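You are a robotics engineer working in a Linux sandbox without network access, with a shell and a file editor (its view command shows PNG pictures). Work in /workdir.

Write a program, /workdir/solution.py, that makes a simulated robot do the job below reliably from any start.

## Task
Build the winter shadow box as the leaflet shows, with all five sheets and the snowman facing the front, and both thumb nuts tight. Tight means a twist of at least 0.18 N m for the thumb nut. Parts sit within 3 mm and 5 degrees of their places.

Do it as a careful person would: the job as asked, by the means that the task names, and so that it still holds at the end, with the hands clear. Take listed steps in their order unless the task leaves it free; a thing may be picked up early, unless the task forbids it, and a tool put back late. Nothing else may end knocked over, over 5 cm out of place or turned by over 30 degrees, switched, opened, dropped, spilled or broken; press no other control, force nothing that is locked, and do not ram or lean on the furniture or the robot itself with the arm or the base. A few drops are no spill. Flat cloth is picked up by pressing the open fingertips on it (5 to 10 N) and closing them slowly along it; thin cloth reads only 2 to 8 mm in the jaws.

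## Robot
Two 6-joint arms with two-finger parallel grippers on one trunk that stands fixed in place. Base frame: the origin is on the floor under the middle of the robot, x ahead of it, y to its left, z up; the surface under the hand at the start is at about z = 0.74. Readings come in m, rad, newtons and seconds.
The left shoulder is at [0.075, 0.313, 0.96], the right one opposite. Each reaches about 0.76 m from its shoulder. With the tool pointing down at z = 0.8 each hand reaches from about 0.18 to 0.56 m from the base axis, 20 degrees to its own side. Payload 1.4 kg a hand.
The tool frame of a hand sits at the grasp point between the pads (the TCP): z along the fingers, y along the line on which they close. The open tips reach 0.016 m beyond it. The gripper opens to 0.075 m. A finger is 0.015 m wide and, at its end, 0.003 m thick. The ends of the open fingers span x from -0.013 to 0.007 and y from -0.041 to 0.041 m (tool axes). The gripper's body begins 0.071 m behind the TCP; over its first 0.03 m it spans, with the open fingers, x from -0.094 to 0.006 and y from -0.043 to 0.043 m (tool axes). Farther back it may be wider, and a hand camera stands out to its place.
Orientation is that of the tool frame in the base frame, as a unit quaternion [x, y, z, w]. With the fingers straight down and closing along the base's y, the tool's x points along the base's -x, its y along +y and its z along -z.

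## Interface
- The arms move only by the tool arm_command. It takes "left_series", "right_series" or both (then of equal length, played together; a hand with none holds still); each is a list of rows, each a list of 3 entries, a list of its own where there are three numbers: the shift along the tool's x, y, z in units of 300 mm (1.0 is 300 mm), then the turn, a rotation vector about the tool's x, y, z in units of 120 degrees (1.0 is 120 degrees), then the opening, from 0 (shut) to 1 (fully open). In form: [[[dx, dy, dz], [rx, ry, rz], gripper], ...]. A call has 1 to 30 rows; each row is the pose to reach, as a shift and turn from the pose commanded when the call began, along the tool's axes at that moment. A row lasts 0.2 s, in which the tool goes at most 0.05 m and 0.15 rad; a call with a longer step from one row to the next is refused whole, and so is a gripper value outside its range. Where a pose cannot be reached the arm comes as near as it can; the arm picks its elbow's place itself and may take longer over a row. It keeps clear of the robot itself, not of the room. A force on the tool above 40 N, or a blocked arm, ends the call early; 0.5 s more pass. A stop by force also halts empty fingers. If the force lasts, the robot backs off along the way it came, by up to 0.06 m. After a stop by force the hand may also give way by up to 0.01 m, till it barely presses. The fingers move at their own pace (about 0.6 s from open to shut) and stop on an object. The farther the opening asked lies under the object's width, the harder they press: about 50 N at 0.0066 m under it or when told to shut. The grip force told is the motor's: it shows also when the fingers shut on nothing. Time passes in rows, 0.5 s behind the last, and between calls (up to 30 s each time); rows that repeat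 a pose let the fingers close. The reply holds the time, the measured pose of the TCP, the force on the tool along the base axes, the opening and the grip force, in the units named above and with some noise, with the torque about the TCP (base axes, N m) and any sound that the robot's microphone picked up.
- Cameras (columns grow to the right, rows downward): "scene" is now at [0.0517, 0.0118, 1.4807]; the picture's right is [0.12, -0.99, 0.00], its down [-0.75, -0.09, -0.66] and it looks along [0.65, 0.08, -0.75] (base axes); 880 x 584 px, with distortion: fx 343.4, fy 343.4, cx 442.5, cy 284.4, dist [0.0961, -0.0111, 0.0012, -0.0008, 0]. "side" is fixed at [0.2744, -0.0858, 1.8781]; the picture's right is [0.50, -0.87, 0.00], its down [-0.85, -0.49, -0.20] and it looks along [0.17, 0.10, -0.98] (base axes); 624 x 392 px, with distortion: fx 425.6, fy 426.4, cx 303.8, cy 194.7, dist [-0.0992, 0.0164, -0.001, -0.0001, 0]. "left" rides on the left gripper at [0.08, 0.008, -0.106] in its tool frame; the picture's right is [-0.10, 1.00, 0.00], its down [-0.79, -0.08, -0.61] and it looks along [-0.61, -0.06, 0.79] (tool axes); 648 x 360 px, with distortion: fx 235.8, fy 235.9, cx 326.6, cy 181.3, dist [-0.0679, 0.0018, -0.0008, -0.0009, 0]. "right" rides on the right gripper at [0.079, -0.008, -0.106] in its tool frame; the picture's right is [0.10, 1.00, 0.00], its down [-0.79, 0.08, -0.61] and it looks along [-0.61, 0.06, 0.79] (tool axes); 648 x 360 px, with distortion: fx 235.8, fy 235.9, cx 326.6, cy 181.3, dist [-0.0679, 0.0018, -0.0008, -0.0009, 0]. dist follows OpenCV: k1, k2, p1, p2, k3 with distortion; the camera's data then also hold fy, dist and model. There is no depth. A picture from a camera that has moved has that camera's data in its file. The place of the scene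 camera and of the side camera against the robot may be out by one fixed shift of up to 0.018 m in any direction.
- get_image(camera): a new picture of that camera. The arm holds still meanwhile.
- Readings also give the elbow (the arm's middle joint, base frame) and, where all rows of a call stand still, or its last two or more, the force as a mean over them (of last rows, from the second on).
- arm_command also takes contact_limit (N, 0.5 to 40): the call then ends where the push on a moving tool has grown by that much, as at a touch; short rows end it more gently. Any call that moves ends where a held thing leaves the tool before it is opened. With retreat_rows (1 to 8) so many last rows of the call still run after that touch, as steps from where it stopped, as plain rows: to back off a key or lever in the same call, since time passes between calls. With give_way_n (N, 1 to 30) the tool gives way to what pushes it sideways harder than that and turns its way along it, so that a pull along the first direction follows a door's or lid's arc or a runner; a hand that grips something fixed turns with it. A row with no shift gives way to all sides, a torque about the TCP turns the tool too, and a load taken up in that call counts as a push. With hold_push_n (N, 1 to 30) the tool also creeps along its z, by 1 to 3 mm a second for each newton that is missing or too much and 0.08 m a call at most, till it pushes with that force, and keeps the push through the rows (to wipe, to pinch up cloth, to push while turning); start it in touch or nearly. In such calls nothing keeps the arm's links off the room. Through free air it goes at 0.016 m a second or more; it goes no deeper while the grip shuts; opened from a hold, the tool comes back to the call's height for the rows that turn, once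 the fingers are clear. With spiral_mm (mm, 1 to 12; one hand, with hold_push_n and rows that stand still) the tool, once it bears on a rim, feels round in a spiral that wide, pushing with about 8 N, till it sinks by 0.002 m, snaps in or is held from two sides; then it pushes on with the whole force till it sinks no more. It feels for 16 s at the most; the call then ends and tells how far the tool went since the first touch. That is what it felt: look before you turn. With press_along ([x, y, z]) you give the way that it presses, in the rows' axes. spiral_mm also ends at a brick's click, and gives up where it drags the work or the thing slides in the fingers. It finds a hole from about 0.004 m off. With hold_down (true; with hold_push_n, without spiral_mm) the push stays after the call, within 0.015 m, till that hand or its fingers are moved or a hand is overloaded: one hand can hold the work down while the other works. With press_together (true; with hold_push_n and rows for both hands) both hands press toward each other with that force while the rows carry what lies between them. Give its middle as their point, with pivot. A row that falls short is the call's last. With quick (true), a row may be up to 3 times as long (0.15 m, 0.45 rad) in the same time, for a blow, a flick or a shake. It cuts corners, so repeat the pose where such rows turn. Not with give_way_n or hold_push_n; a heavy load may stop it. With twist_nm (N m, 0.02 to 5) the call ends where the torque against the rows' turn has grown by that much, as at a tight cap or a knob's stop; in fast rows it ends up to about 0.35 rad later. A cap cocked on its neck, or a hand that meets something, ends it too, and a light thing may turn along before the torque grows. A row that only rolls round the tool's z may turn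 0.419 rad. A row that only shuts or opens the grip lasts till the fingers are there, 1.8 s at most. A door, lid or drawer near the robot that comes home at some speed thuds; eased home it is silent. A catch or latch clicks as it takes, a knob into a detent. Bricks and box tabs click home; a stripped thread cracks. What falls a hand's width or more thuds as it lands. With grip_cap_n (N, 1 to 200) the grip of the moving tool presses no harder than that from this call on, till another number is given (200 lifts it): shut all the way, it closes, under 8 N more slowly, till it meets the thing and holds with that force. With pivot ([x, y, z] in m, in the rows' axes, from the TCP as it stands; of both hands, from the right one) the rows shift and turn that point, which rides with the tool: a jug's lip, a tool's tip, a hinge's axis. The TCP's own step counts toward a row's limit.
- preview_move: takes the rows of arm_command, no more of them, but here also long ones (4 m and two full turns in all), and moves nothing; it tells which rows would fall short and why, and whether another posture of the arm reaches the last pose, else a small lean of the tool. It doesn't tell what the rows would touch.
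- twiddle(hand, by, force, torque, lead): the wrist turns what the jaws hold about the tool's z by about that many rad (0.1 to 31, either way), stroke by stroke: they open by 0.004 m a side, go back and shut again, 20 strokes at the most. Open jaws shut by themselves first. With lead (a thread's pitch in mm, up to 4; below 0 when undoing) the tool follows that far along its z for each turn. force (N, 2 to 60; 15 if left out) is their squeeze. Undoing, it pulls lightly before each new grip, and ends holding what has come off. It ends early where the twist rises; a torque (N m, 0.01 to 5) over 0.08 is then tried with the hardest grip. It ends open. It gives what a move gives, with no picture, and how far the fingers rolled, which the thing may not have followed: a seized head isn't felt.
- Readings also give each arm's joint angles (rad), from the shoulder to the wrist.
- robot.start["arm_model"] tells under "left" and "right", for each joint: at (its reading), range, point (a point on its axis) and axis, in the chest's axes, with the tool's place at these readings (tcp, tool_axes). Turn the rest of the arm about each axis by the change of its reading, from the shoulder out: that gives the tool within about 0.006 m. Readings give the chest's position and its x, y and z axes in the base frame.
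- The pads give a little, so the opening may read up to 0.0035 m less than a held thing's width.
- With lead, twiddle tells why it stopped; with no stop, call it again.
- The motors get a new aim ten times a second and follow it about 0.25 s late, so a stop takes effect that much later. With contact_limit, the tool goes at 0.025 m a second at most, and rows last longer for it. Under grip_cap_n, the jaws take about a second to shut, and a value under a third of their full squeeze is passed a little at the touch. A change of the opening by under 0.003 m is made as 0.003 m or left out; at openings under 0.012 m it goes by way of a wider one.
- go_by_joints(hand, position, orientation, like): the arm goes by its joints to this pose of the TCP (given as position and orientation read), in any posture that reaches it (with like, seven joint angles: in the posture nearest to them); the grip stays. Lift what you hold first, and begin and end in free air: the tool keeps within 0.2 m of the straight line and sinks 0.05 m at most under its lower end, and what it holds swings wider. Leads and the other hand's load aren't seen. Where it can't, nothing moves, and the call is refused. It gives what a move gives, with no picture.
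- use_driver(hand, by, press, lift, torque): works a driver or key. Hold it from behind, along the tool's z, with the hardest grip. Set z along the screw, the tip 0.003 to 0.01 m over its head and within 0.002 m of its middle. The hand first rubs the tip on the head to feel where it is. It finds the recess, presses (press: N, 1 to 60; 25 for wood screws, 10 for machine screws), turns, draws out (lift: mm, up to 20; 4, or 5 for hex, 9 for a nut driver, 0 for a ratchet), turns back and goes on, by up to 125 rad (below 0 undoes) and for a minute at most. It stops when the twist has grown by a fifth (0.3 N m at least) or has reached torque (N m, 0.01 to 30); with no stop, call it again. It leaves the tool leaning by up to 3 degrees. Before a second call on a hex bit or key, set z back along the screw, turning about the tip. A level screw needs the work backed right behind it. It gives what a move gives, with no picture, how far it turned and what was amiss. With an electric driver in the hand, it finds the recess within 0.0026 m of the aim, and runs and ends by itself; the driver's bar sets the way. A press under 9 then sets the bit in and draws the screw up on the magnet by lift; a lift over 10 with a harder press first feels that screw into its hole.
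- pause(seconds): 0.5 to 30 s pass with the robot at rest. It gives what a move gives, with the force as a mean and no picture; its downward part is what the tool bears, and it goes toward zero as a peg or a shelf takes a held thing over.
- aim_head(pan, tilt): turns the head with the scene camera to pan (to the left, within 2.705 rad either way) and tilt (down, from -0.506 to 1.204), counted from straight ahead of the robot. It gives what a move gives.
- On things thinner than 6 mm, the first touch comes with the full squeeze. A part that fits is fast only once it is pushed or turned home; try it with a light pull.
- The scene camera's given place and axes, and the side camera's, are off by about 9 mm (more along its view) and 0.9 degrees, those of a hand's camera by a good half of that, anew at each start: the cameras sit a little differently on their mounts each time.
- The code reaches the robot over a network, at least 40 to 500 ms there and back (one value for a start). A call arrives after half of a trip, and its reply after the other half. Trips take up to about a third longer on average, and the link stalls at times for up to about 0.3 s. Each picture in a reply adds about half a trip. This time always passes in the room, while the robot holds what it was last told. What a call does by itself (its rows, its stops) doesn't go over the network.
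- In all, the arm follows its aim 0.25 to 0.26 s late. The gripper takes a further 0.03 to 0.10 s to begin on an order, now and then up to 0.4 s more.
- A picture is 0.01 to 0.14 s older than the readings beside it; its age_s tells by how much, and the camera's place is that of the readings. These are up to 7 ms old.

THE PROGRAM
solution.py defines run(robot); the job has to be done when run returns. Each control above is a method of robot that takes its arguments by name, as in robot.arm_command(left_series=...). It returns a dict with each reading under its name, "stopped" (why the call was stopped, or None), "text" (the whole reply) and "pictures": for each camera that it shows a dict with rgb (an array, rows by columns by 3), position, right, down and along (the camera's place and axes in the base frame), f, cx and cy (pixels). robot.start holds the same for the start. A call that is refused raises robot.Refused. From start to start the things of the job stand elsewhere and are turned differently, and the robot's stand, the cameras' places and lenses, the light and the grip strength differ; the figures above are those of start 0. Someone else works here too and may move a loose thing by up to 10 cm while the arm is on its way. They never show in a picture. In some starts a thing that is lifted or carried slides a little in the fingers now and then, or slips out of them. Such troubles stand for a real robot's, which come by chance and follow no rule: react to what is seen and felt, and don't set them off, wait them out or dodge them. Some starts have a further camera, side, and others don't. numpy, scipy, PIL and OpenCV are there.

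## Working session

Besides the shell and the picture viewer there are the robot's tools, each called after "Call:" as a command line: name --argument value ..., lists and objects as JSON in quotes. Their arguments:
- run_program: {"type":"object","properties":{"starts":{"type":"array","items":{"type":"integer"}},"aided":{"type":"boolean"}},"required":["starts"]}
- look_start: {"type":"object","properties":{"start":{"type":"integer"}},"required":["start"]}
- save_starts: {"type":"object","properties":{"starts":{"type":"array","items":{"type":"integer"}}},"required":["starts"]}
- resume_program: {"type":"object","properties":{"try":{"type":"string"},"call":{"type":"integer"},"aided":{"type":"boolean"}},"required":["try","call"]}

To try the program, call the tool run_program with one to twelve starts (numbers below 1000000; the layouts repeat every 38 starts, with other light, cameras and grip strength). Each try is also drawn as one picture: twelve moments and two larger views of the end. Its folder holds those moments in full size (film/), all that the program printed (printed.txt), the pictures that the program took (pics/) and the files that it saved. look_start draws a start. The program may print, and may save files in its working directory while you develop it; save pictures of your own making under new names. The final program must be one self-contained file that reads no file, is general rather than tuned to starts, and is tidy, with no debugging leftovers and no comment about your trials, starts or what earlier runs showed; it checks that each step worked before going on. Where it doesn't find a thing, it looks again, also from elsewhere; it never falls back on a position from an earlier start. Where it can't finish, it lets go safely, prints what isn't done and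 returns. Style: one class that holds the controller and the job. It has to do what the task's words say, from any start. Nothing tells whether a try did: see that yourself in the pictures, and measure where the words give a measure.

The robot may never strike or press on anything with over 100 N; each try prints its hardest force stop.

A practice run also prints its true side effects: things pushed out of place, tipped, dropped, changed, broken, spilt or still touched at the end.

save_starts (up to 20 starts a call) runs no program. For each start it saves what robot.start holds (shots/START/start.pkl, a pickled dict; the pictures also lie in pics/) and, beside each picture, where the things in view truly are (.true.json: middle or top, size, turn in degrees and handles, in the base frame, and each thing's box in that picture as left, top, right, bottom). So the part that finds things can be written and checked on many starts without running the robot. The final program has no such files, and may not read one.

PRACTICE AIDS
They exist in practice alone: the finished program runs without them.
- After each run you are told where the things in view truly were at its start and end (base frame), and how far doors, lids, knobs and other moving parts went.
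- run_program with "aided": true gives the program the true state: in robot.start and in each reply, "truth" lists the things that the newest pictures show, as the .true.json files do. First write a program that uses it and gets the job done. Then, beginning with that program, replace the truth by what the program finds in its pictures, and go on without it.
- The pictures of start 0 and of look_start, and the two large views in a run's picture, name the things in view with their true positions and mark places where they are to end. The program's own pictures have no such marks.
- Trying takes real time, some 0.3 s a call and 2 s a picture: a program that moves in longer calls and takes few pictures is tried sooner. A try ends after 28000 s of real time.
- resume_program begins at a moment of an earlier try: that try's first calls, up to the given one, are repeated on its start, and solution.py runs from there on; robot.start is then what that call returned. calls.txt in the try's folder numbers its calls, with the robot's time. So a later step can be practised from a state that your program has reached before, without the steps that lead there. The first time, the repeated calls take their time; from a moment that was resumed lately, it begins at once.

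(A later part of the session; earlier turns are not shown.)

```bash
cd /workdir; cat src/e_control.py src/h_plan.py
```

```text
# ---------------------------------------------------------------- the controller and the job

# The calibration holds for each arm: joint offsets, joint play, the shoulder's twist and the camera's twist.
# Behind both arms stand x, y and yaw of the box.
BLOCK = {"left": 0, "right": 24}
ARM_MEAN = np.r_[np.zeros(6), -3e-3, -1.7e-3, -0.5e-3, np.zeros(15)]
ARM_SPREAD = np.r_[0.012, 0.02, 0.02, 0.06, 0.05, 0.03, [0.7e-3] * 6, [0.015] * 3, [0.02] * 3, [0.005] * 3, [0.008] * 3]
PINCH = np.array([-1, 0, 9]) * MM
WORK_X = 0.385
STROKE_YAWS = np.arange(-180, 181, 4) * DEG


class Trouble(Exception):
    """A step cannot be done from where things are now."""


class Blocked(Trouble):
    """A hand cannot get to where it is wanted."""


class Moved(Trouble):
    """A thing is not where the plan had it; one that is named has to be searched for."""


class Dropped(Trouble):
    """The named thing has slipped out of the fingers."""


class ShadowBoxBuilder:
    def __init__(self, robot):
        self.robot = robot
        self.reading = robot.start
        self.table = 0.74
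        self.state = np.r_[ARM_MEAN, ARM_MEAN, 1.0, 0, 0]
        self.doubt = np.diag(np.r_[ARM_SPREAD, ARM_SPREAD, 1e-4, 1e-4, 1e-4] ** 2)
        self.arms = {}
        for hand in SIDE:
            q = self.read_joints(hand)
            self.arms[hand] = SimpleNamespace(
                sent=self.read_tool(hand), sure=True, q=q, play=np.zeros(6), strain=np.zeros(6), lag=LAG.copy(), plan=None,
                jaw=self.opening(hand), eye=inv(forward(hand, q)) @ make_view(robot.start["pictures"][hand]).pose)
        self.things = {}
        self.done = []
        self.face_known = self.roof_known = False
        self.back = math.inf
        self.home_of_box = None
        self.random = np.random.default_rng(0)

    # ------------------------------------------------------------ readings and calibration

    def read_tool(self, hand):
        return pose(self.reading[hand + "_position"],
                    Rotation.from_quat(self.reading[hand + "_orientation"]).as_matrix())

    def read_joints(self, hand):
        return sharpened(hand, np.delete(self.reading[hand + "_joint angles"], 2), self.read_tool(hand), (5.0, 0.8))

    def opening(self, hand):
        return self.reading[hand + "_opening"]

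    def errors(self, hand):
        return self.state[BLOCK[hand]:BLOCK[hand] + 24].reshape(4, 6)

    def mount(self, hand):
        shoulder = pose(SHOULDER * [1, SIDE[hand], 1])
        return shoulder @ twist(self.errors(hand)[2]) @ inv(shoulder)

    def joints(self, hand):
        """The joints' true angles."""
        arm, (offsets, play) = self.arms[hand], self.errors(hand)[:2]
        return arm.q + offsets + sag(hand, arm.q) + play * arm.play

    def tool(self, hand, q=None):
        return self.mount(hand) @ forward(hand, self.joints(hand) if q is None else q)

    def eye(self, hand):
        return self.arms[hand].eye @ twist(self.errors(hand)[3])

    def solve(self, hand, T):
        return inverse(hand, inv(self.mount(hand)) @ T)

    def reserve(self, hand, T):
        """The room that the joints have left at a tool pose; below zero it is out of reach."""
        return slack(self.solve(hand, T) - self.errors(hand)[0]) - 0.03

    @property
    def box(self):
        return pose((self.state[48], self.state[49], self.table), rz(self.state[50]))

    def learn(self, measure, noise):
        """One step of an iterated Kalman filter; measure() gives the miss and its slope at the present state."""
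        before = self.state.copy()
        for _ in range(3):
            miss, slope = measure()
            gain = self.doubt @ slope.T @ np.linalg.inv(slope @ self.doubt @ slope.T + noise)
            self.state = before + gain @ (miss + slope @ (self.state - before))
        self.doubt = self.doubt - gain @ slope @ self.doubt
        self.doubt = (self.doubt + self.doubt.T) / 2

    def loosen_box(self, shift, turn):
        self.doubt[48:, 48:] += np.diag([shift, shift, turn]) ** 2

    def box_in_camera(self, hand):
        """Where the hand's camera should see the box, and how that twists with the state."""
        first, mount, box = BLOCK[hand], self.mount(hand), self.box
        T, points, axes = skeleton(hand, self.joints(hand))
        camera = mount @ T @ self.eye(hand)
        slope = np.zeros((6, len(self.state)))
        joints = jacobian(box, apply(mount, points), axes @ mount[:3, :3].T)
        slope[:, first:first + 12] = -np.hstack([joints, joints * self.arms[hand].play])
        for column, frame in ((12, pose(apply(mount, points[0]))), (18, camera)):
            slope[:3, first + column:first + column + 3] = -box[:3, :3].T @ frame[:3, :3]
            slope[:, first + column + 3:first + column + 6] = -jacobian(box, frame[:3, 3], frame[:3, :3].T)
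        slope[:2, 48:50], slope[5, 50] = box[:2, :2].T, 1
        return inv(camera) @ box, slope

    # ------------------------------------------------------------ moving

    def note(self, reply):
        self.reading = reply
        for hand, arm in self.arms.items():
            self.follow(arm, self.read_joints(hand))

    @staticmethod
    def follow(arm, q):
        arm.play, arm.q = np.clip(arm.play + (q - arm.q) / PLAY, -1, 1), q

    def send(self, series, **options):
        """Plays poses, given as the readings count them, to the motors. Tells whether all of them ran."""
        rows = {}
        for hand, poses in series.items():
            arm = self.arms[hand]
            steps = [untwist(inv(arm.sent) @ T) for T in poses]
            rows[hand + "_series"] = [[list(step[:3] / 0.3), list(step[3:] / (120 * DEG)), min(1.0, arm.jaw / JAW)]
                                      for step in steps]
        reply = self.robot.arm_command(**rows, **options)
        self.note(reply)
        for hand, poses in series.items():
            self.arms[hand].sent = poses[-1]
        complete = not reply["stopped"] and "short" not in reply["text"]
        if not complete:
            print("DBG stop", reply["stopped"], [l for l in reply["text"].split("\n") if l.split(":")[0] not in reply or "short" in l])
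        for hand in series:
            if not (complete and self.arms[hand].sure):
                self.regain(hand)
        for hand in SIDE:
            name = self.held(hand)
            if name and self.opening(hand) < 0.0015:
                self.put(name, self.where(name))
                raise Dropped(name)
        return complete

    def regain(self, hand):
        """After a call that ended early, makes the commanded pose a known one again."""
        arm, here = self.arms[hand], self.read_tool(hand)
        arm.sent, arm.strain, arm.sure = here, np.zeros(6), True
        try:
            self.note(self.robot.go_by_joints(
                hand=hand, position=list(here[:3, 3]), orientation=list(Rotation.from_matrix(here[:3, :3]).as_quat()),
                like=self.reading[hand + "_joint angles"]))
        except self.robot.Refused:
            arm.sure = False

    def commands(self, hand, path, forces=None):
        """Motor angles that carry the joints along a path of true angles in spite of friction and play.

        forces holds for each step the force, in the base frame, that the fingertips are to exert.
        """
        arm = self.arms[hand]
        offsets, play = self.errors(hand)[:2]
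        lead = inverse(hand, arm.sent) - arm.q - arm.strain
        push = np.clip(lead / np.where(lead > 0, *arm.lag), -1, 1)
        last, result = self.joints(hand), []
        for k, q in enumerate(path):
            push, last = np.clip(push + (q - last) / 0.002, -1, 1), q
            arm.strain = np.zeros(6)
            if forces is not None:
                T, points, axes = skeleton(hand, q)
                arm.strain = np.cross(axes, apply(T, PINCH) - points) @ forces[k] / STIFFNESS
            lag = np.where(push > 0, *arm.lag) - play
            result.append(q - offsets - sag(hand, q - offsets) + push * lag + arm.strain)
        return result

    def play_out(self, commands, **options):
        """Sends motor angles for one hand or both, with rows put in between where a step is too long."""
        last = {hand: self.arms[hand].sent for hand in commands}
        series = {hand: [] for hand in commands}
        for row in zip(*commands.values()):
            goals = {hand: forward(hand, np.clip(q, Q_LOW, Q_HIGH)) for hand, q in zip(commands, row)}
            ways = {hand: between(last[hand], goals[hand], 0.047, 0.14) for hand in commands}
            for hand, way in ways.items():
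                series[hand] += way + way[-1:] * (max(map(len, ways.values())) - len(way))
            last = goals
        count = max(map(len, series.values()))
        return all(self.send({hand: poses[k:k + 30] for hand, poses in series.items()}, **options)
                   for k in range(0, count, 30))

    def drive(self, paths, forces=None, **options):
        commands = {hand: self.commands(hand, path, forces and forces[hand]) for hand, path in paths.items()}
        for hand, path in paths.items():
            for q in path[:-3]:
                self.follow(self.arms[hand], q - self.errors(hand)[0] - sag(hand, q))
        done = self.play_out(commands, **options)
        for hand, path in paths.items() if done and not forces else ():
            self.learn_lag(hand, np.diff(path, axis=0)[-4:])
        return done

    def learn_lag(self, hand, steps):
        """Notes how far friction keeps those joints behind that have just made their last steps in one direction."""
        arm = self.arms[hand]
        lead = inverse(hand, arm.sent) - arm.q
        for lag, usual, way in zip(arm.lag, LAG, (1, -1)):
            steady = (way * steps > -1e-4).all(0) & (way * steps.sum(0) > 0.012)
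            lag += 0.3 * steady * (np.clip(way * lead, 0.3 * usual, 2.5 * usual) - lag)

    def straight(self, hand, goal, step=0.012, force=None, start=None):
        """Moves the tool in a straight line, towards the end of it pushing with force if that is given."""
        way = between(self.tool(hand) if start is None else start, goal, step, 5 * step)
        way += way[-1:] * (1 if force is None else 3)
        if min(self.reserve(hand, T) for T in way) < -0.06:
            raise Blocked(f"the {hand} hand does not reach {goal[:3, 3].round(3)}")
        shares = np.clip(np.arange(4 - len(way), 4) / 3, 0, 1)
        return self.drive({hand: [self.solve(hand, T) for T in way]},
                          None if force is None else {hand: np.outer(shares, force)})

    def grip(self, hand, opening, force=200):
        self.arms[hand].jaw = opening
        self.send({hand: [self.arms[hand].sent]}, grip_cap_n=force)
        return self.opening(hand)

    def settle(self, hand, goal, point=PINCH, tolerance=0.7 * MM):
        """Brings a point that rides with the tool over its place at the goal.

        A joint cannot creep, so the wrist's joints step back a little and come again to where they are needed.
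        """
        arm, target, bias = self.arms[hand], apply(goal, point), np.zeros(6)
        for _ in range(5):
            here, q = self.tool(hand), self.joints(hand)
            miss = target - apply(here, point)
            if np.linalg.norm(miss[:2]) < tolerance and abs(miss[2]) < 3 * MM:
                return True
            _, points, axes = skeleton(hand, q)
            slope = np.cross(axes, apply(here, point) - points).T
            if np.linalg.norm(miss) > 4 * MM or np.linalg.svd(slope[:2, 3:5])[1][-1] < 0.07:
                self.straight(hand, goal, 0.004, start=shifted(goal, dz=0.008))
                continue
            change = np.zeros(6)
            change[3:5] = np.linalg.solve(slope[:2, 3:5], miss[:2])
            way = np.where(slope[2] > 0.03, -1, np.where(slope[2] < -0.03, 1, np.sign(change))) * (np.abs(change) > 1e-3)
            there = arm.q + way * (change * way + np.where(way > 0, *arm.lag) + bias)
            back = arm.q + way * (np.minimum(change * way, 0) - np.where(way < 0, *arm.lag) - 0.014)
            self.play_out({hand: [back, back, (back + 2 * there) / 3, there, there]})
            bias += 0.6 * way * np.clip(q + change - self.joints(hand), -0.005, 0.005)
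        return False

    # ------------------------------------------------------------ planning

    def where(self, name):
        thing = self.things[name]
        return (self.box if thing.hand is None else self.tool(thing.hand)) @ thing.pose

    def put(self, name, T, hand=None):
        """Notes where a thing is: against the box, or against the hand that holds it."""
        self.things[name] = SimpleNamespace(pose=inv(self.box if hand is None else self.tool(hand)) @ T, hand=hand)

    def held(self, hand):
        return next((name for name, thing in self.things.items() if thing.hand == hand), None)

    def solids(self, *skipped, fixed=(*FRAME_SOLIDS, *BOARD_SOLIDS)):
        """The box, the board and all known things."""
        solids = moved_solids(self.box, fixed)
        for name in self.things.keys() - set(skipped):
            solids += moved_solids(self.where(name), PARTS[name].solids)
        return solids

    def obstacles(self, *skipped):
        """The solids, the studs and rings, the table, the robot's chest, and the zone in which the leaflet stands."""
        fittings = [solid((x - r, y - r, 0), (x + r, y + r, top), self.box, 1) for places, r, top in
                    ((STUDS, 0.003, STUD_TOP), (RINGS.values(), 0.016, RING_TOP)) for x, y in places]
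        return self.solids(*skipped) + fittings + BODY + [
            solid((-1, -1, 0), (2, 1, self.table), scale=1),
            solid((min(self.back, 1), -1, 0), (2, 1, self.table + 0.3), scale=1)]

    def surroundings(self, hand):
        """All that a hand must keep clear of, with the other arm as it stands."""
        other = OTHER[hand]
        joints = skeleton(other, self.joints(other))[1]
        arm = [solid((-45,) * 3, (45,) * 3, pose(p)) for p in np.linspace(joints[2], joints[3], 4)]
        return self.obstacles(self.held(hand)) + arm + [solid((-100, -50, -220), (110, 50, 20), self.tool(other))]

    def clearance(self, hand, q, opening, solids, load=None):
        """The gap that the arm leaves at true joint angles q; load holds points that ride with the tool."""
        T, joints, _ = skeleton(hand, q)
        points, room = hand_points(hand, round(opening / MM))
        if load is not None:
            points, room = np.vstack([points, load]), np.r_[room, np.zeros(len(load))]
        links = np.vstack([np.linspace(joints[2], joints[3], 5), joints[4]])
        points, room = apply(self.mount(hand), np.vstack([apply(T, points), links])), np.r_[room, [0.045] * 6]
        solids = near(points[:-3] if joints[3, 2] > 0.95 else points, solids, 0.03)
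        return min(0.03, distance(points, room, solids)) if solids else 0.03

    def load(self, hand):
        name = self.held(hand)
        return name and solid_points(moved_solids(self.things[name].pose, PARTS[name].solids))

    def room_at(self, hand, poses, opening, solids):
        """The least of the clearances at some tool poses; far below zero if one is out of reach."""
        if min(self.reserve(hand, T) for T in poses) < 0:
            return -1.0
        return min(self.clearance(hand, self.solve(hand, T), opening, solids) for T in poses)

    def within_reach(self, hand, T):
        """T, with the fingers leaning ahead as far as the wrist needs to get there."""
        pinch = apply(T, PINCH)
        across = unit(np.cross(pinch - SHOULDER * [1, SIDE[hand], 1], [0, 0, 1]))
        poses = [pose(pinch, rotv(lean * DEG * across) @ T[:3, :3]) @ pose(-PINCH) for lean in range(0, 26, 2)]
        return next((T for T in poses if self.reserve(hand, T) > 0.03), poses[-1])

    def leg(self, hand, a, b, straight, shares):
        """Joint angles at some shares of the way from a to b, going by the joints or on a straight line."""
        if not straight:
            return [a + (b - a) * share for share in shares]
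        A, B = forward(hand, a), forward(hand, b)
        shift, spin = B[:3, 3] - A[:3, 3], logm(A[:3, :3].T @ B[:3, :3])
        return [inverse(hand, pose(A[:3, 3] + share * shift, A[:3, :3] @ rotv(share * spin))) for share in shares]

    def route(self, hand, goal, margin):
        """The legs of a way to a tool pose that keeps a margin wherever its ends allow it."""
        solids, load, opening = self.surroundings(hand), self.load(hand), self.opening(hand)
        first, last = self.joints(hand), self.solve(hand, goal)
        ends = [(q, self.clearance(hand, q, opening, solids, load)) for q in (first, last)]

        def free(a, b, straight=False):
            for q in self.leg(hand, a, b, straight, np.linspace(0, 1, 2 + int(length(a, b) / 0.012))):
                needed = min(gap - 0.002 + (0.0 if straight else 0.15 * length(q, end)) for end, gap in ends)
                if self.clearance(hand, q, opening, solids, load) < min(margin, needed):
                    return False
            return True

        def exits(q):
            T = self.tool(hand, q)
            poses = [shifted(T, dz=up) @ pose((0, 0, -back)) for up, back in
                     ((0.04, 0), (0, 0.05), (0.04, 0.04), (0.08, 0), (0.06, 0.1), (0.14, 0), (0.13, 0.08))]
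            ways = [self.solve(hand, T) for T in poses if self.reserve(hand, T) > 0]
            return [q] + [way for way in ways if free(q, way, True)]

        if free(first, last):
            return [(first, last, False)]
        outs, ins = exits(first), exits(last)
        for a, b in sorted(itertools.product(outs, ins), key=lambda pair: length(first, *pair, last)):
            if free(a, b):
                return [(first, a, True), (a, b, False), (b, last, True)]
        vias = [(first + last) / 2 + self.random.normal([0, -0.35, -0.1, 0, 0, 0], 0.3) for _ in range(40)]
        for via in sorted(vias, key=lambda via: length(first, via, last)) + [self.solve(hand, self.home(hand))]:
            if slack(via) > 0.1 and self.clearance(hand, via, opening, solids, load) > margin:
                a, b = (next((q for q in side[::-1][:4] if free(q, via)), None) for side in (outs, ins))
                if a is not None and b is not None:
                    return [(first, a, True), (a, via, False), (via, b, False), (b, last, True)]
        return None

    def travel(self, hand, goal):
        """Moves a hand through free air to a pose."""
        for _ in range(3):
            legs = self.route(hand, goal, 0.018) or self.route(hand, goal, 0.007)
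            if not legs:
                break
            pace, path = 0.03 if self.held(hand) else 0.05, [legs[0][0]]
            for a, b, straight in (leg for leg in legs if length(*leg[:2]) > 0):
                count = 2 + int(max(length(a, b) * (1.6 if straight else 1.0), np.abs(b - a).max() / 2) / pace)
                path += self.leg(hand, a, b, straight, eased(count))
            if self.drive({hand: path[1:] + path[-1:]}):
                return
            aside = self.solve(hand, shifted(self.tool(hand), 0.01, 0.02 * SIDE[hand], 0.02))
            if self.clearance(hand, aside, self.opening(hand), self.surroundings(hand), self.load(hand)) > 0.007:
                self.drive({hand: [aside] * 2})
        raise Blocked(f"the {hand} hand finds no free way to {goal[:3, 3].round(3)}")

    def home(self, hand):
        return pose((0.24, 0.42 * SIDE[hand], self.table + 0.27), aim(0.4 * SIDE[hand]))

    def park(self, hand):
        if np.linalg.norm(self.tool(hand)[:3, 3] - self.home(hand)[:3, 3]) > 0.03:
            self.travel(hand, self.home(hand))

    def viewpoint(self, hand, point, yaw, elevation, reach, below=12 * DEG):
        """A tool pose from which the camera sees a point from that direction, below the middle of its picture."""
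        R = aim(yaw, 90 * DEG - elevation - 37.7 * DEG + below)
        sight = rz(yaw) @ [math.cos(elevation), 0, -math.sin(elevation)]
        return pose(point - reach * sight - R @ self.eye(hand)[:3, 3], R)

    def look_at(self, hand, point, yaw=0.0, elevation=55 * DEG, reach=0.19, skipped=()):
        """Brings a hand's camera as near to the wished viewpoint as is free, and takes a picture."""
        solids, screens = self.surroundings(hand), self.solids(*skipped)
        choices = itertools.product(np.arange(-6, 7) * 20 * DEG, np.array([0, -12, 12, -24, 24]) * DEG, (0, 0.04, 0.09, 0.15))
        for turn, rise, back in sorted(choices, key=lambda c: abs(c[0]) + 1.5 * abs(c[1]) + 6 * c[2]):
            T = self.viewpoint(hand, point, yaw + turn, elevation + rise, reach + back)
            if self.room_at(hand, [T], self.opening(hand), solids) > 0.02:
                sight = np.linspace(point, (T @ self.eye(hand))[:3, 3], 30)[2:]
                if distance(sight, 0.0, screens) > 0.004:
                    self.travel(hand, T)
                    return self.snap(hand)
        raise Blocked(f"the {hand} hand cannot look at {point.round(3)}")
```

```bash
cd /workdir; cat src/g_find.py
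```

```text
    # ------------------------------------------------------------ finding things

    def find_box(self, view):
        """Searches a whole view for the box, by the board's colour and then by the edges."""
        maps, guess = colour_maps(view), pose((0.5, 0.0, self.table))
        for span, count, turn in ((0.3, 31, 0.12), (0.03, 13, 0.025)):
            poses = scatter(guess[:3, 3], span, count, [rz(k * turn) @ guess[:3, :3] for k in range(-5, 6)])
            guess = poses[paint_scores(view, maps, BOX_PAINT, poses).argmax()]
        best = fit_box(view, guess, moved_solids(guess, FRAME_SOLIDS + BOARD_SOLIDS), 0.07)
        if best.match < 0.55 or best.count < 200:
            return False
        self.state[48:] = *best.pose[:2, 3], heading(best.pose)
        self.doubt[48:], self.doubt[:, 48:] = 0, 0
        self.loosen_box(0.02, 0.03)
        return True

    def ground(self, points, radius, on_roof):
        """The height of what lies under each point; not a number where a step is too near to stand on."""
        x, y = apply(inv(self.box), points)[..., :2].T
        height = np.full(np.shape(x), np.nan if on_roof else 0.0)
        for _, low, high in (ROOF_PLACE,) if on_roof else (BOARD_SOLIDS[0], FRAME_SOLIDS[0]):
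            out = np.maximum(np.maximum(low[0] - x, x - high[0]), np.maximum(low[1] - y, y - high[1]))
            height = np.where(out < 0.002, high[2], np.where(out < radius, np.nan, height))
        return self.table + height

    def seek(self, view, part, allowed):
        """Poses at which a part's colours show in a view, the best first; allowed(points) bounds the search."""
        maps, found, spots = colour_maps(view), [], []
        key = next(iter(part.paint))
        middle = np.mean(part.paint[key][:, :3], 0)
        stances = [([np.eye(3)], 0.0)]
        if part.lying:
            stances.append(([rz(a * DEG) @ ry(part.lying[0]) for a in range(0, 360, 15)], part.lying[1]))
        pixels = peaks(maps[key], 0.004 * view.focus[0] / (view.pose[2, 3] - self.table), 0.08, 60)
        for pixel, on_roof in itertools.product(pixels, {False, "roof" in self.done}):
            spot = at_height(view, pixel, self.table + (ROOF_TOP if on_roof else BOARD_TOP) + middle[2])
            if not allowed(spot[None])[0] or any(np.linalg.norm(spot - other) < 0.015 for other in spots):
                continue
            spots.append(spot)
            for turns, lift in stances:
                poses = np.vstack([scatter(spot - R @ middle, 0.02, 11, [R]) for R in turns])
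                for _ in range(2):
                    poses[:, 2, 3] = lift + self.ground(poses[:, :3, 3] + poses[:, :3, 2] * part.waist, 0.008, on_roof)
                    real, poses = np.isfinite(poses[:, 2, 3]), np.nan_to_num(poses)
                    scores = paint_scores(view, maps, part.paint, poses) * (real & allowed(poses[:, :3, 3]))
                    best = poses[scores.argmax()]
                    poses = scatter(best[:3, 3], 0.004, 9, [rz(a * DEG) @ best[:3, :3] for a in (0, -4, 4, -8, 8)])
                if scores.max() > 0.4:
                    found.append(SimpleNamespace(colour=scores.max(), pose=best))
        return sorted(found, key=lambda hit: -hit.colour)

    def spot(self, view, part, allowed, solids):
        """Like seek, with each pose fitted to the edges and rated by both."""
        hits = self.seek(view, part, allowed)[:6]
        for hit in hits:
            turns = range(0, 180, 12) if part is ROOF else (0,)
            fit = max((self.fit_resting([view], part, hit.pose @ pose(R=rz(a * DEG)), solids) for a in turns),
                      key=lambda fit: fit.match)
            shown = fit.count / len(part.outline(apply(inv(fit.pose), view.pose[:3, 3])))
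            hit.pose, hit.match, hit.merit = fit.pose, fit.match, fit.match * hit.colour * min(1.0, 2 * shown)
            hit.shown = shown  # DBG
        return sorted(hits, key=lambda hit: -hit.merit)

    @staticmethod
    def fit_resting(views, part, T, solids):
        """Fits a part that rests on something, and so keeps its height and its stance."""
        up = 0.0025 if views[0].camera in SIDE else 0.001
        if part is ROOF:
            doubt, searches = [0.004, 0.004, up, 0.005, 0.005, 0.2], [(8, 6, 4, 3, 2, 2)]
        elif part is SHEET:
            doubt, searches = [0.002, 0.008, up, 0.003, 0.03, 0.01], [(6, 4, 3, 2, 2), (3, 2, 2)]
        else:
            doubt = [up, 0.004, 0.004, 0.2, 0.02, 1e-4] if lies(T) else [0.004, 0.004, up, 0.005, 0.005, 1e-4]
            searches = [(9, 7, 5, 3, 2, 2), (5, 4, 3, 2, 2), (2, 2, 2, 2)]
        return max((fit_pose(views, part.outline, T, doubt, solids, part.own, reaches) for reaches in searches),
                   key=lambda fit: fit.match)

    def in_reach_zone(self, points):
        """Where loose things may be: on the table in front of the leaflet, but not among the sheets in the rack."""
        x, y, _ = apply(inv(self.box), points).T
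        rack = (np.abs(y - RAILS_Y) < 0.09) & (x > RAILS_X[0] - 0.02) & (x < BOARD_HIGH[0])
        return (points[:, 0] > 0.16) & (points[:, 0] < self.back) & (np.abs(y) < 0.6) & ~rack

    def unclaimed(self, name):
        """A test for the places at which a thing may be: not where another thing or a ring is known to be."""
        others = self.things.keys() - {name}
        solids = [piece for other in others for piece in moved_solids(self.where(other), PARTS[other].solids)]
        if name in NUTS:
            solids.append(solid((-20, -20, 0), (20, 20, 30), self.box @ pose(np.r_[RINGS["fir"], 0])))

        def allowed(points):
            good = self.in_reach_zone(points)
            for frame, low, high in solids:
                local = apply(inv(frame), np.c_[points[:, :2], np.full(len(points), frame[2, 3] + 0.004)])
                gap = np.linalg.norm(np.maximum(np.maximum(low - local, local - high), 0), axis=1)
                good &= (gap > 0.006) | (points[:, 2] > apply(frame, [low, high])[:, 2].max() - 0.002)
            return good

        return allowed

    def overview(self, pan=0.0):
        """A picture from the head, with its pose corrected by the box."""
        if abs(self.reading["head pan, tilt"][0] - pan) + abs(self.reading["head pan, tilt"][1] - 1.0) > 0.03:
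            self.note(self.robot.aim_head(pan=pan, tilt=1.0))
        view = self.snap("scene")
        view.anchored = self.sight_box(view)
        return view

    def find_sheets(self, view):
        """Tells the sheets in the rails apart by the colour of their top bars."""
        maps, names = colour_maps(view), list(SLOTS)
        places = [self.box @ pose((x, RAILS_Y, BOARD_TOP)) for x in RAILS_X]
        bars = [project(view, apply(T, line((-2, -55, 94), (-2, 55, 94), 20)[:, :3])) for T in places]
        shares = np.array([[lookup(view, maps[SHEET_COLOURS[name]], bar).mean() for bar in bars] for name in names])
        rails = list(max(itertools.permutations(range(5)), key=lambda order: shares[range(5), order].sum()))
        print("DBG sheets", rails, shares[range(5), rails])
        if shares[range(5), rails].min() < 0.25:
            return False
        for name, rail in zip(names, rails):
            self.put(name, places[rail])
        return True

    def find_in(self, view, name):
        """Looks for a loose thing anywhere in a view, and notes its place if it shows clearly."""
        hits = self.spot(view, PARTS[name], self.unclaimed(name), self.solids(name))
        print("DBG find", name, view.camera, [(round(h.colour,2), round(h.match,2), round(h.shown,2), lies(h.pose)) for h in hits[:3]])
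        if name in NUTS and name in self.things:
            hits.sort(key=lambda hit: (hit.merit < 0.6, np.linalg.norm(hit.pose[:3, 3] - self.where(name)[:3, 3])))
        if not hits or hits[0].merit < (0.34 if name in FIGURES else 0.6):
            return False
        self.put(name, hits[0].pose)
        if name == "snowman":
            self.face_known = False
        return True

    def find(self, *names):
        """Finds loose things: from the head as it is, then with the hands out of the way, then with the hands."""
        missing = list(names)

        def search(view):
            missing[:] = [name for name in missing if not self.find_in(view, name)]
            return not missing

        if search(self.overview()):
            return
        for hand in SIDE:
            self.park(hand)
        if search(self.overview(-0.25)):
            return
        for hand, y, turn in (("right", -0.2, 0), ("right", -0.16, 40), ("right", -0.42, 0), ("left", 0.05, -30),
                              ("left", 0.25, 0)):
            view = self.look_at(hand, apply(self.box, (-0.06, y, 0.03)), turn * DEG, 65 * DEG, 0.3)
            self.sight_box(view)
            self.park(hand)
            if search(view):
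                return
        raise Trouble(f"the {missing[0]} is nowhere to be seen")

    def refit(self, name, view):
        """Corrects a resting thing's pose by a close view. Tells whether it still is about where it was."""
        part, T, solids = PARTS[name], self.where(name), self.solids(name)
        fit = self.fit_resting([view], part, T, solids)
        if fit.match < 0.75 and part is not SHEET:
            free = self.unclaimed(name)
            hits = self.spot(view, part, lambda at: free(at) & (np.linalg.norm(at - T[:3, 3], axis=1) < 0.06), solids)
            if hits and hits[0].match > fit.match + 0.03:
                fit = SimpleNamespace(pose=closest_twin(part, hits[0].pose, T), match=hits[0].match, count=fit.count)
        print("DBG refit", name, round(fit.match,2), fit.count, (fit.pose[:3,3]-T[:3,3])*1000, self.dbg_error(name, fit.pose))
        if fit.match < 0.6 or fit.count < 25:
            return False
        self.put(name, self.grounded(part, fit.pose, view.pose[:3, 3]))
        return True

    def grounded(self, part, T, eye):
        """T moved along the line of sight to the nearest height at which the part can rest."""
        lift = part.lying[1] if part.lying and lies(T) else 0.0
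        drop = min(self.table + lift + np.array([0, BOARD_TOP, FLOOR_TOP, WALL_TOP, ROOF_TOP, THREAD_TOP]) - T[2, 3], key=abs)
        sight = apply(T, (0, 0, part.waist)) - eye
        return pose(sight * drop / sight[2]) @ T if abs(drop) < 0.0045 else T

    def refit_held(self, name, *views, resting=False):
        """Corrects a held thing's pose in the hand.

        One view hardly tells how far off a small thing is. While it rests on something, its height settles that;
        in the air it is taken to stay as it is, or else to have slid downward.
        """
        part, T, hand = PARTS[name], self.where(name), self.things[name].hand
        tool, solids = self.tool(hand), self.solids(name)
        pinch = pose(apply(tool, PINCH), rz(heading(tool, 1) - math.pi / 2))
        back = inv(pinch) @ T
        level, upright = (0.003, 0.003) if part.own else (0.003, 0.0002) if resting else (0.0006, 0.003)
        spin = 0.01 if part.own else 0.03

        def outline(eye):
            return moved(back, part.outline(apply(inv(back), eye)))

        fit = max((fit_pose(views, outline, pinch @ pose(R=ry(turn)), [level, 0.001, upright, spin, 0.1, spin],
                            solids, moved_solids(back, part.own), reaches)
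                   for turn in (0, -0.1, 0.1) for reaches in ((8, 6, 4, 3, 2, 2), (3, 2, 2))), key=lambda fit: fit.match)
        change = untwist(inv(pinch) @ fit.pose)
        print("DBG held", name, "resting" if resting else "", round(fit.match,2), fit.count, change*1000, self.dbg_error(name, fit.pose @ back))
        if fit.match < 0.6 or fit.count < 20:
            return False
        if part is not NUT or resting or np.linalg.norm(change * [1, 1, 1, 0, 0.02, 0]) > 0.0015:
            self.put(name, fit.pose @ back, hand)
        return True

    def read_face(self, view):
        """Turns the snowman's noted pose to where its nose points. Tells how far that is from facing the camera."""
        T, turns = self.where("snowman"), np.arange(360) * DEG
        eye = apply(inv(T), view.pose[:3, 3])
        red, green, _ = np.log(cv2.GaussianBlur(view.rgb.astype(np.float32), (0, 0), 0.7) + 10).transpose(2, 0, 1)
        disc = cv2.getStructuringElement(cv2.MORPH_ELLIPSE, (int(0.006 * view.focus[0] / np.linalg.norm(eye)) | 1,) * 2)
        merits = []
        for dots, image in ((NOSE, red - green), (BUTTON, -green)):
            points = np.vstack([dots @ rz(turn).T for turn in turns])
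            shown = ~SNOWMAN.hidden(points * [1.05, 1.05, 1], eye) & in_sight(view, apply(T, points))
            pixels = project(view, apply(T, points)).astype(np.float32)
            values = cv2.remap(cv2.morphologyEx(image, cv2.MORPH_TOPHAT, disc), pixels[None], None, cv2.INTER_CUBIC)
            merits.append((values[0] * shown).reshape(360, -1).mean(1))
        best = merits[0].argmax()
        print("DBG face", merits[0].max().round(2), best, merits[1].argmax(), merits[1].max().round(2))
        if merits[0][best] < 0.08:
            return math.inf
        around = np.arange(best - 20, best + 21)
        merit = (merits[0] + 0.5 * merits[1])[around % 360]
        turn = np.average(around, weights=np.maximum(merit - 0.6 * merit.max(), 0)) * DEG
        self.put("snowman", T @ pose(R=rz(turn)), self.things["snowman"].hand)
        self.face_known = True
        print("DBG face turn", round(wrap(turn)/DEG,1), self.dbg_error("snowman"))
        return abs(wrap(math.atan2(eye[1], eye[0]) - turn))

    def close_view(self, name, yaw=None, elevation=55 * DEG, reach=0.17):
        """A picture of a thing from close by, taken with the nearer hand."""
        point = apply(self.where(name), (0, 0, PARTS[name].waist))
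        hand = "left" if point[1] > 0.1 else "right"
        self.park(OTHER[hand])
        self.grip(hand, JAW)
        if yaw is None:
            yaw = math.atan2(point[1] - SIDE[hand] * SHOULDER[1], point[0])
        view = self.look_at(hand, point, yaw, elevation, reach, (name,))
        self.sight_box(view)
        return view

    def inspect(self, name, *viewpoint):
        """Looks at a thing from close by. Tells whether it was where it should be."""
        view = self.close_view(name, *viewpoint)
        found = self.refit(name, view)
        if found and name == "snowman":
            self.read_face(view)
        return found

    def examine(self, name):
        """Makes sure of a loose thing's pose, and of where the snowman faces."""
        for yaw in (None, 70 * DEG, -70 * DEG, 30 * DEG, -30 * DEG):
            if not self.inspect(name, yaw):
                self.find(name)
            elif name != "snowman" or self.face_known or lies(self.where(name)):
                return
        raise Trouble(f"the {name} cannot be made out")
```

```bash
cd /workdir; cat src/i_handle.py
```

```text
    # ------------------------------------------------------------ picking and placing

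    def grasps(self, name, at):
        """Ways to grip a thing that is at a given pose: a cost, the tool's pose, and the width between the pads."""
        part, circle_yaws, along, up = PARTS[name], np.arange(-12, 12) * 15 * DEG, 0.0, 0.0
        if part is SHEET:
            ways = [(heading(at) + s * 90 * DEG, part.width, 0.0) for s in (1, -1)]
            pitches, along = {25: 0.0, 35: 0.1, 15: 0.2, 45: 0.5}, 0.01
        elif part is ROOF:
            ways = [(heading(at) + k * 90 * DEG, 18 * MM if k % 2 else 34.4 * MM, 0.3 * (k % 2)) for k in range(4)]
            pitches = {15: 0.0, 25: 0.05, 0: 0.1, 35: 0.3}
        elif part is NUT:
            ways, pitches = [(yaw, part.width, 0.0) for yaw in circle_yaws], {0: 0.0, 15: 0.1, 28: 0.2, 40: 0.4, 47: 0.9}
        elif lies(at):
            ways = [(heading(at, 2) + (turn + skew) * DEG, part.width + abs(skew) * 0.3 * MM, abs(skew) / 10)
                    for turn in (0, 180) for skew in (0, -20, 20)]
            pitches, up = dict.fromkeys((44, 39, 24, 12, 0, -15, -30), 0.0), 0.0015
        else:
            ways = [(yaw, part.width, 1.0 if part is SNOWMAN and abs(math.sin(yaw - heading(at))) > 0.85 else 0.0)
                    for yaw in circle_yaws]
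            pitches = {25: 0.0, 35: 0.05, 12: 0.05, 45: 0.3, 0: 0.2}
        waist = apply(at, (0, along, part.waist)) + [0, 0, up]
        return [(cost + extra, pose(waist + [0, 0, 0.003 * (part is NUT and pitch > 0)], aim(yaw, pitch * DEG))
                 @ pose(-PINCH), width) for yaw, width, cost in ways for pitch, extra in pitches.items()]

    @staticmethod
    def backed(T, gap):
        """The tool pose drawn back from T, both upward and along the fingers."""
        return pose(gap * unit(np.array([0, 0, 1.0]) - T[:3, 2])) @ T

    def rate(self, hand, poses, width, solids):
        """The cost of using a hand at these poses with a thing between its pads, and the opening to use there."""
        reserve = min(self.reserve(hand, T) for T in poses)
        for gap in (0.018, 0.011) if reserve > 0 else ():
            room = self.room_at(hand, poses, width + gap, solids)
            if room > 0.0015:
                q = self.solve(hand, poses[0])
                stretch = max(0.0, 0.9 - q[2]) + 0.1 * abs(q[5]) + 0.3 * max(0.0, abs(q[4] - math.pi / 2) - 0.7)
                return stretch + 3 * max(0.0, 0.15 - reserve) + 100 * max(0.0, 0.006 - room) + 30 * (0.018 - gap), width + gap
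        return math.inf, None

    def plan(self, name, at, goals, hands=tuple(SIDE), rise=0.03, first_fit=False):
        """The cheapest way to carry a thing from a pose to one of some goals with one grip.

        A goal is a cost, a pose, and whether the thing may be turned about the upright there.
        """
        best, part = SimpleNamespace(cost=math.inf), PARTS[name]
        obstacles = self.obstacles(name)
        for (cost, T, width), hand in itertools.product(sorted(self.grasps(name, at), key=lambda g: g[0]), hands):
            if cost >= best.cost or self.reserve(hand, T) < 0:
                continue
            pick_cost, opening = None, None
            for goal_cost, goal, end in sorted(self.endings(hand, part, inv(at) @ T, goals), key=lambda e: e[0])[:12]:
                if pick_cost is None:
                    poses = [T, self.backed(T, 0.025), self.backed(T, 0.05), shifted(T, dz=0.03)]
                    pick_cost, opening = self.rate(hand, poses, width, obstacles)
                if cost + pick_cost + goal_cost >= best.cost:
                    break
                end_cost, release = self.rate(hand, [end, self.backed(end, 0.04), shifted(end, dz=rise)],
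                                              width - 0.004, obstacles)
                if cost + pick_cost + goal_cost + end_cost < best.cost:
                    best = SimpleNamespace(cost=cost + pick_cost + goal_cost + end_cost, hand=hand, grasp=inv(at) @ T,
                                           width=width, opening=opening, goal=inv(self.box) @ goal, release=release, rise=rise, final=False)
                    if first_fit:
                        return best
        return best if best.cost < math.inf else None

    def endings(self, hand, part, grasp, goals):
        """The poses of thing and tool, within a hand's reach, in which a grasp can end at the goals."""
        for cost, goal, any_turn in goals:
            R = goal[:3, :3] @ grasp[:3, :3]
            if abs(R[2, 1]) > 0.12:
                continue
            pitch = math.atan2(-R[2, 0], -R[2, 2])
            lean = 0.0 if lies(goal) else max(0.0, -38 * DEG - pitch)
            if pitch > (30 if part is NUT and goal[2, 3] > self.table + WALL_TOP else 50) * DEG or lean > 24 * DEG:
                continue
            stance = pose((0, 0, 12.6 * MM * math.sin(lean)), rotv(-lean * R[:, 1]) @ goal[:3, :3])
            for turn in np.arange(18) * 20 * DEG if any_turn else (0.0,):
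                T = pose(goal[:3, 3], rz(turn)) @ stance
                if self.reserve(hand, T @ grasp) > 0:
                    askew = abs(wrap(heading(T) - math.pi)) if part is SNOWMAN and self.face_known else 0.0
                    yield cost + 3 * lean + 0.1 * abs(self.solve(hand, T @ grasp)[5]) + 0.5 * askew, T, T @ grasp

    def take(self, name, plan):
        """Grips a thing as planned, looking at it on the way, and lifts it."""
        hand, part = plan.hand, PARTS[name]
        self.park(OTHER[hand])
        self.grip(hand, plan.opening)
        expected = self.where(name)
        self.travel(hand, self.backed(expected @ plan.grasp, 0.05))
        for gap in (0.022, 0.0):
            view = self.snap(hand)
            if not self.refit(name, view):
                raise Moved(name)
            change = untwist(inv(expected) @ self.where(name))
            if np.linalg.norm(change[:3]) > 0.009 or np.linalg.norm(change[3:]) > 0.2:
                raise Moved()
            goal = self.level(self.where(name) @ plan.grasp, expected @ plan.grasp)
            self.approach(hand, self.backed(goal, gap), 0.0023 + gap / 4)
        print("DBG at grasp", untwist(inv(goal) @ self.tool(hand))*1000)
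        width = self.grip(hand, 0.0, 50)
        print("DBG gripped", width, untwist(inv(goal) @ self.tool(hand))*1000)
        if not plan.width - 0.0037 < width < plan.width + 0.003 and not (name in FIGURES and 0.02 < width < 0.033):
            self.grip(hand, plan.opening)
            self.straight(hand, self.backed(goal, 0.05))
            raise Moved(name)
        grip = inv(self.tool(hand)) @ self.where(name)
        grip[1, 3] -= apply(grip, (0, 0, part.waist))[1] if part is not SHEET else 0
        plan.origin, self.arms[hand].plan = self.things[name].pose, plan
        self.put(name, self.tool(hand) @ grip, hand)
        if not part.own:
            self.refit_held(name, self.snap(hand), resting=True)
        self.straight(hand, shifted(self.tool(hand), dz=0.03), 0.006)

    def approach(self, hand, goal, tolerance):
        """Moves the fingers forward to a pose; where they end beside it, draws them back and comes again."""
        aimed = goal
        for _ in range(3):
            self.straight(hand, aimed, 0.006)
            miss = apply(goal, PINCH) - apply(self.tool(hand), PINCH)
            print("DBG approach", miss*1000)
            if np.linalg.norm(miss * [1, 1, 0.6]) < tolerance:
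                return
            aimed = pose(0.4 * miss) @ aimed
            self.straight(hand, self.backed(aimed, 0.02), 0.008)
        self.straight(hand, aimed, 0.006)

    @staticmethod
    def level(T, planned):
        """T with the planned tilt: turned from the plan about the upright alone."""
        turn = heading(T, 1) - heading(planned, 1)
        return pose(apply(T, PINCH), rz(turn) @ planned[:3, :3]) @ pose(-PINCH)

    def fetch(self, name, make_plan):
        """Takes a thing in hand by a plan that is made anew whenever the thing turns out to be elsewhere."""
        for _ in range(6):
            plan = make_plan()
            if plan is None:
                raise Trouble(f"no hand can carry the {name} from where it is")
            print("DBG plan", name, round(plan.cost,2), plan.hand, round(plan.opening,3), plan.goal[:3,3]*1000, dbg_angles(self.where(name) @ plan.grasp), dbg_angles(plan.goal @ plan.grasp))
            try:
                self.take(name, plan)
                return plan
            except Moved as moved:
                if moved.args:
                    self.find(name)
                    self.examine(name)
        raise Trouble(f"the {name} cannot be gripped")

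    def tool_over(self, name, plan, height):
        """The tool pose that holds a thing at some height over its goal."""
        part, grip, goal = PARTS[name], self.things[name].pose, self.box @ plan.goal
        if not part.own and not (name == "snowman" and plan.final):
            goal = closest_twin(part, goal, goal @ plan.grasp @ grip)
        return shifted(goal, dz=height) @ inv(grip)

    def hover(self, name, plan, height, exact=True):
        """Carries a held thing to a small height over its goal, and looks how it sits in the hand."""
        hand = plan.hand
        self.travel(hand, self.tool_over(name, plan, plan.rise))
        view = self.snap(hand)
        self.sight_box(view)
        view.pose = self.tool(hand) @ self.eye(hand)
        from_head = [self.overview()] if name in SLOTS else []
        self.refit_held(name, view, *(other for other in from_head if other.anchored))
        self.straight(hand, self.tool_over(name, plan, height), 0.005)
        if exact:
            self.settle(hand, self.tool_over(name, plan, height), self.things[name].pose[:3, 3])
        print("DBG hover", untwist(inv(self.box @ plan.goal) @ self.where(name))*1000)

    def lower(self, name, plan, height, force, step=0.004):
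        """Lowers a held thing to some height over its goal. Tells how far above that it has stopped."""
        self.straight(plan.hand, self.tool_over(name, plan, height), step, force=[0, 0, -force])
        print("DBG lowered", untwist(inv(self.box @ plan.goal) @ self.where(name))*1000)
        return self.where(name)[2, 3] - (self.box @ plan.goal)[2, 3] - height

    def rest_and_measure(self, name, plan, spots):
        """Rests a held thing on the freest of some spots, where a picture shows exactly how it sits in the hand."""
        hand, obstacles = plan.hand, self.obstacles(name)
        trials = [SimpleNamespace(**{**vars(plan), "goal": spot}) for spot in spots]
        trial = max(trials, key=lambda trial: self.room_at(
            hand, [self.tool_over(name, trial, height) for height in (0, plan.rise)], self.opening(hand), obstacles))
        self.hover(name, trial, 0.008, exact=False)
        self.lower(name, trial, -0.003, 1.0)
        view = self.snap(hand)
        self.sight_box(view)
        self.put(name, self.grounded(PARTS[name], self.where(name), view.pose[:3, 3]), hand)
        self.refit_held(name, view, resting=True)
        self.straight(hand, self.tool_over(name, trial, plan.rise), 0.006)

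    def insert(self, name, plan, above, below, tolerance):
        """Lowers a held thing between two heights over its seat; while it stops too high, tries again a little aside."""
        goal = plan.goal
        for radius, angle in [(0, 0)] * 2 + [(0.9 * math.sqrt(k), 2.4 * k) for k in range(1, 20)]:
            plan.goal = shifted(goal, radius * MM * math.cos(angle), radius * MM * math.sin(angle))
            self.hover(name, plan, above)
            if self.lower(name, plan, below, 2.5) < tolerance and (name not in FIGURES or self.hangs_upright(name)):
                plan.goal = goal
                return
            self.straight(plan.hand, shifted(self.tool(plan.hand), dz=above - below), 0.005)
        raise Trouble(f"the {name} does not go into its place")

    def hangs_upright(self, name):
        """Looks whether a held thing has not been tipped in the fingers."""
        self.refit_held(name, self.snap(self.things[name].hand))
        return self.where(name)[2, 2] > math.cos(9 * DEG)

    def let_go(self, hand, opening, back=0.045):
        name, here = self.held(hand), self.tool(hand)
        self.straight(hand, here)
        if name:
            self.put(name, self.where(name))
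        self.grip(hand, opening)
        self.straight(hand, self.backed(here, back), 0.008)

    def free_spots(self, name):
        """Places on the board with room round them, each with a cost."""
        solids = self.solids(name, fixed=FRAME_SOLIDS[1:])
        places = [(x, y) for x in range(-96, 30, 15) for y in (131, *range(-340, -130, 15))] + [(-98, 0)]
        spots = []
        for x, y in places:
            T = self.box @ pose((x * MM, y * MM, BOARD_TOP))
            gap = distance(apply(T, [(0, 0, 0.005), (0, 0, 0.02)]), 0.0, solids)
            if gap > 0.036 and (name in NUTS or y):
                spots.append((20 * max(0.0, 0.07 - gap) + np.linalg.norm(T[:2, 3] - self.where(name)[:2, 3]), T))
        spaced = []
        for cost, T in sorted(spots, key=lambda spot: spot[0]):
            if all(np.linalg.norm(T - other) > 0.03 for _, other in spaced):
                spaced.append((cost, T))
        return spaced

    def plan_aside(self, name, good=lambda T: True):
        """A plan that stands a thing on a free spot that is good; failing that, one that lays it down handier."""
        at, part, spots = self.where(name), PARTS[name], self.free_spots(name)
        plans = (self.plan(name, at, [(cost, T, True)]) for cost, T in spots if good(T))
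        best = min(itertools.islice(filter(None, plans), 3), key=lambda plan: plan.cost, default=None)
        if best or not lies(at):
            return best
        for (_, spot), turn in itertools.product(spots, (150, 180, 120, 210, 240)):
            R = rz(turn * DEG - heading(at, 2)) @ at[:3, :3]
            T = pose(spot[:3, 3] + np.r_[-R[:2, 2] * part.height / 2, part.lying[1]], R)
            if distance(solid_points(moved_solids(T, part.solids)), 0.0, self.solids(name, fixed=FRAME_SOLIDS)) > 0.015:
                plan = self.plan(name, at, [(0.0, T, False)])
                if plan and self.plan(name, T, [(0.0, spot, True)], first_fit=True):
                    return plan
        return None

    def set_aside(self, name, plan):
        """Puts a held thing down at its plan's goal, and looks how it has come to rest."""
        self.hover(name, plan, 0.008, exact=False)
        self.lower(name, plan, 0.0, 1.0)
        self.let_go(plan.hand, plan.release)
        if not lies(plan.goal):
            self.put(name, self.box @ pose((*plan.goal[:2, 3], BOARD_TOP), rz(heading(plan.goal))))
        self.examine(name)

    def bring(self, name, seats, rise):
        """Takes a thing in a grip that serves for one of its seats, first putting it aside as often as that needs.

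        The seats are poses against the box.
        """
        def to_seat(at, first_fit=False):
            goals = [(0.0, self.box @ seat, name != "snowman" and not PARTS[name].own) for seat in seats]
            return self.plan(name, at, goals, rise=rise, first_fit=first_fit)

        def make_plan():
            plan = None if lies(self.where(name)) else to_seat(self.where(name))
            if plan:
                plan.final = True
            return plan or self.plan_aside(name, lambda T: to_seat(T @ pose(R=rz(math.pi)), True))

        for _ in range(5):
            plan = self.fetch(name, make_plan)
            if plan.final:
                return plan
            self.set_aside(name, plan)
        raise Trouble(f"the {name} cannot be brought into a grip that serves")
```

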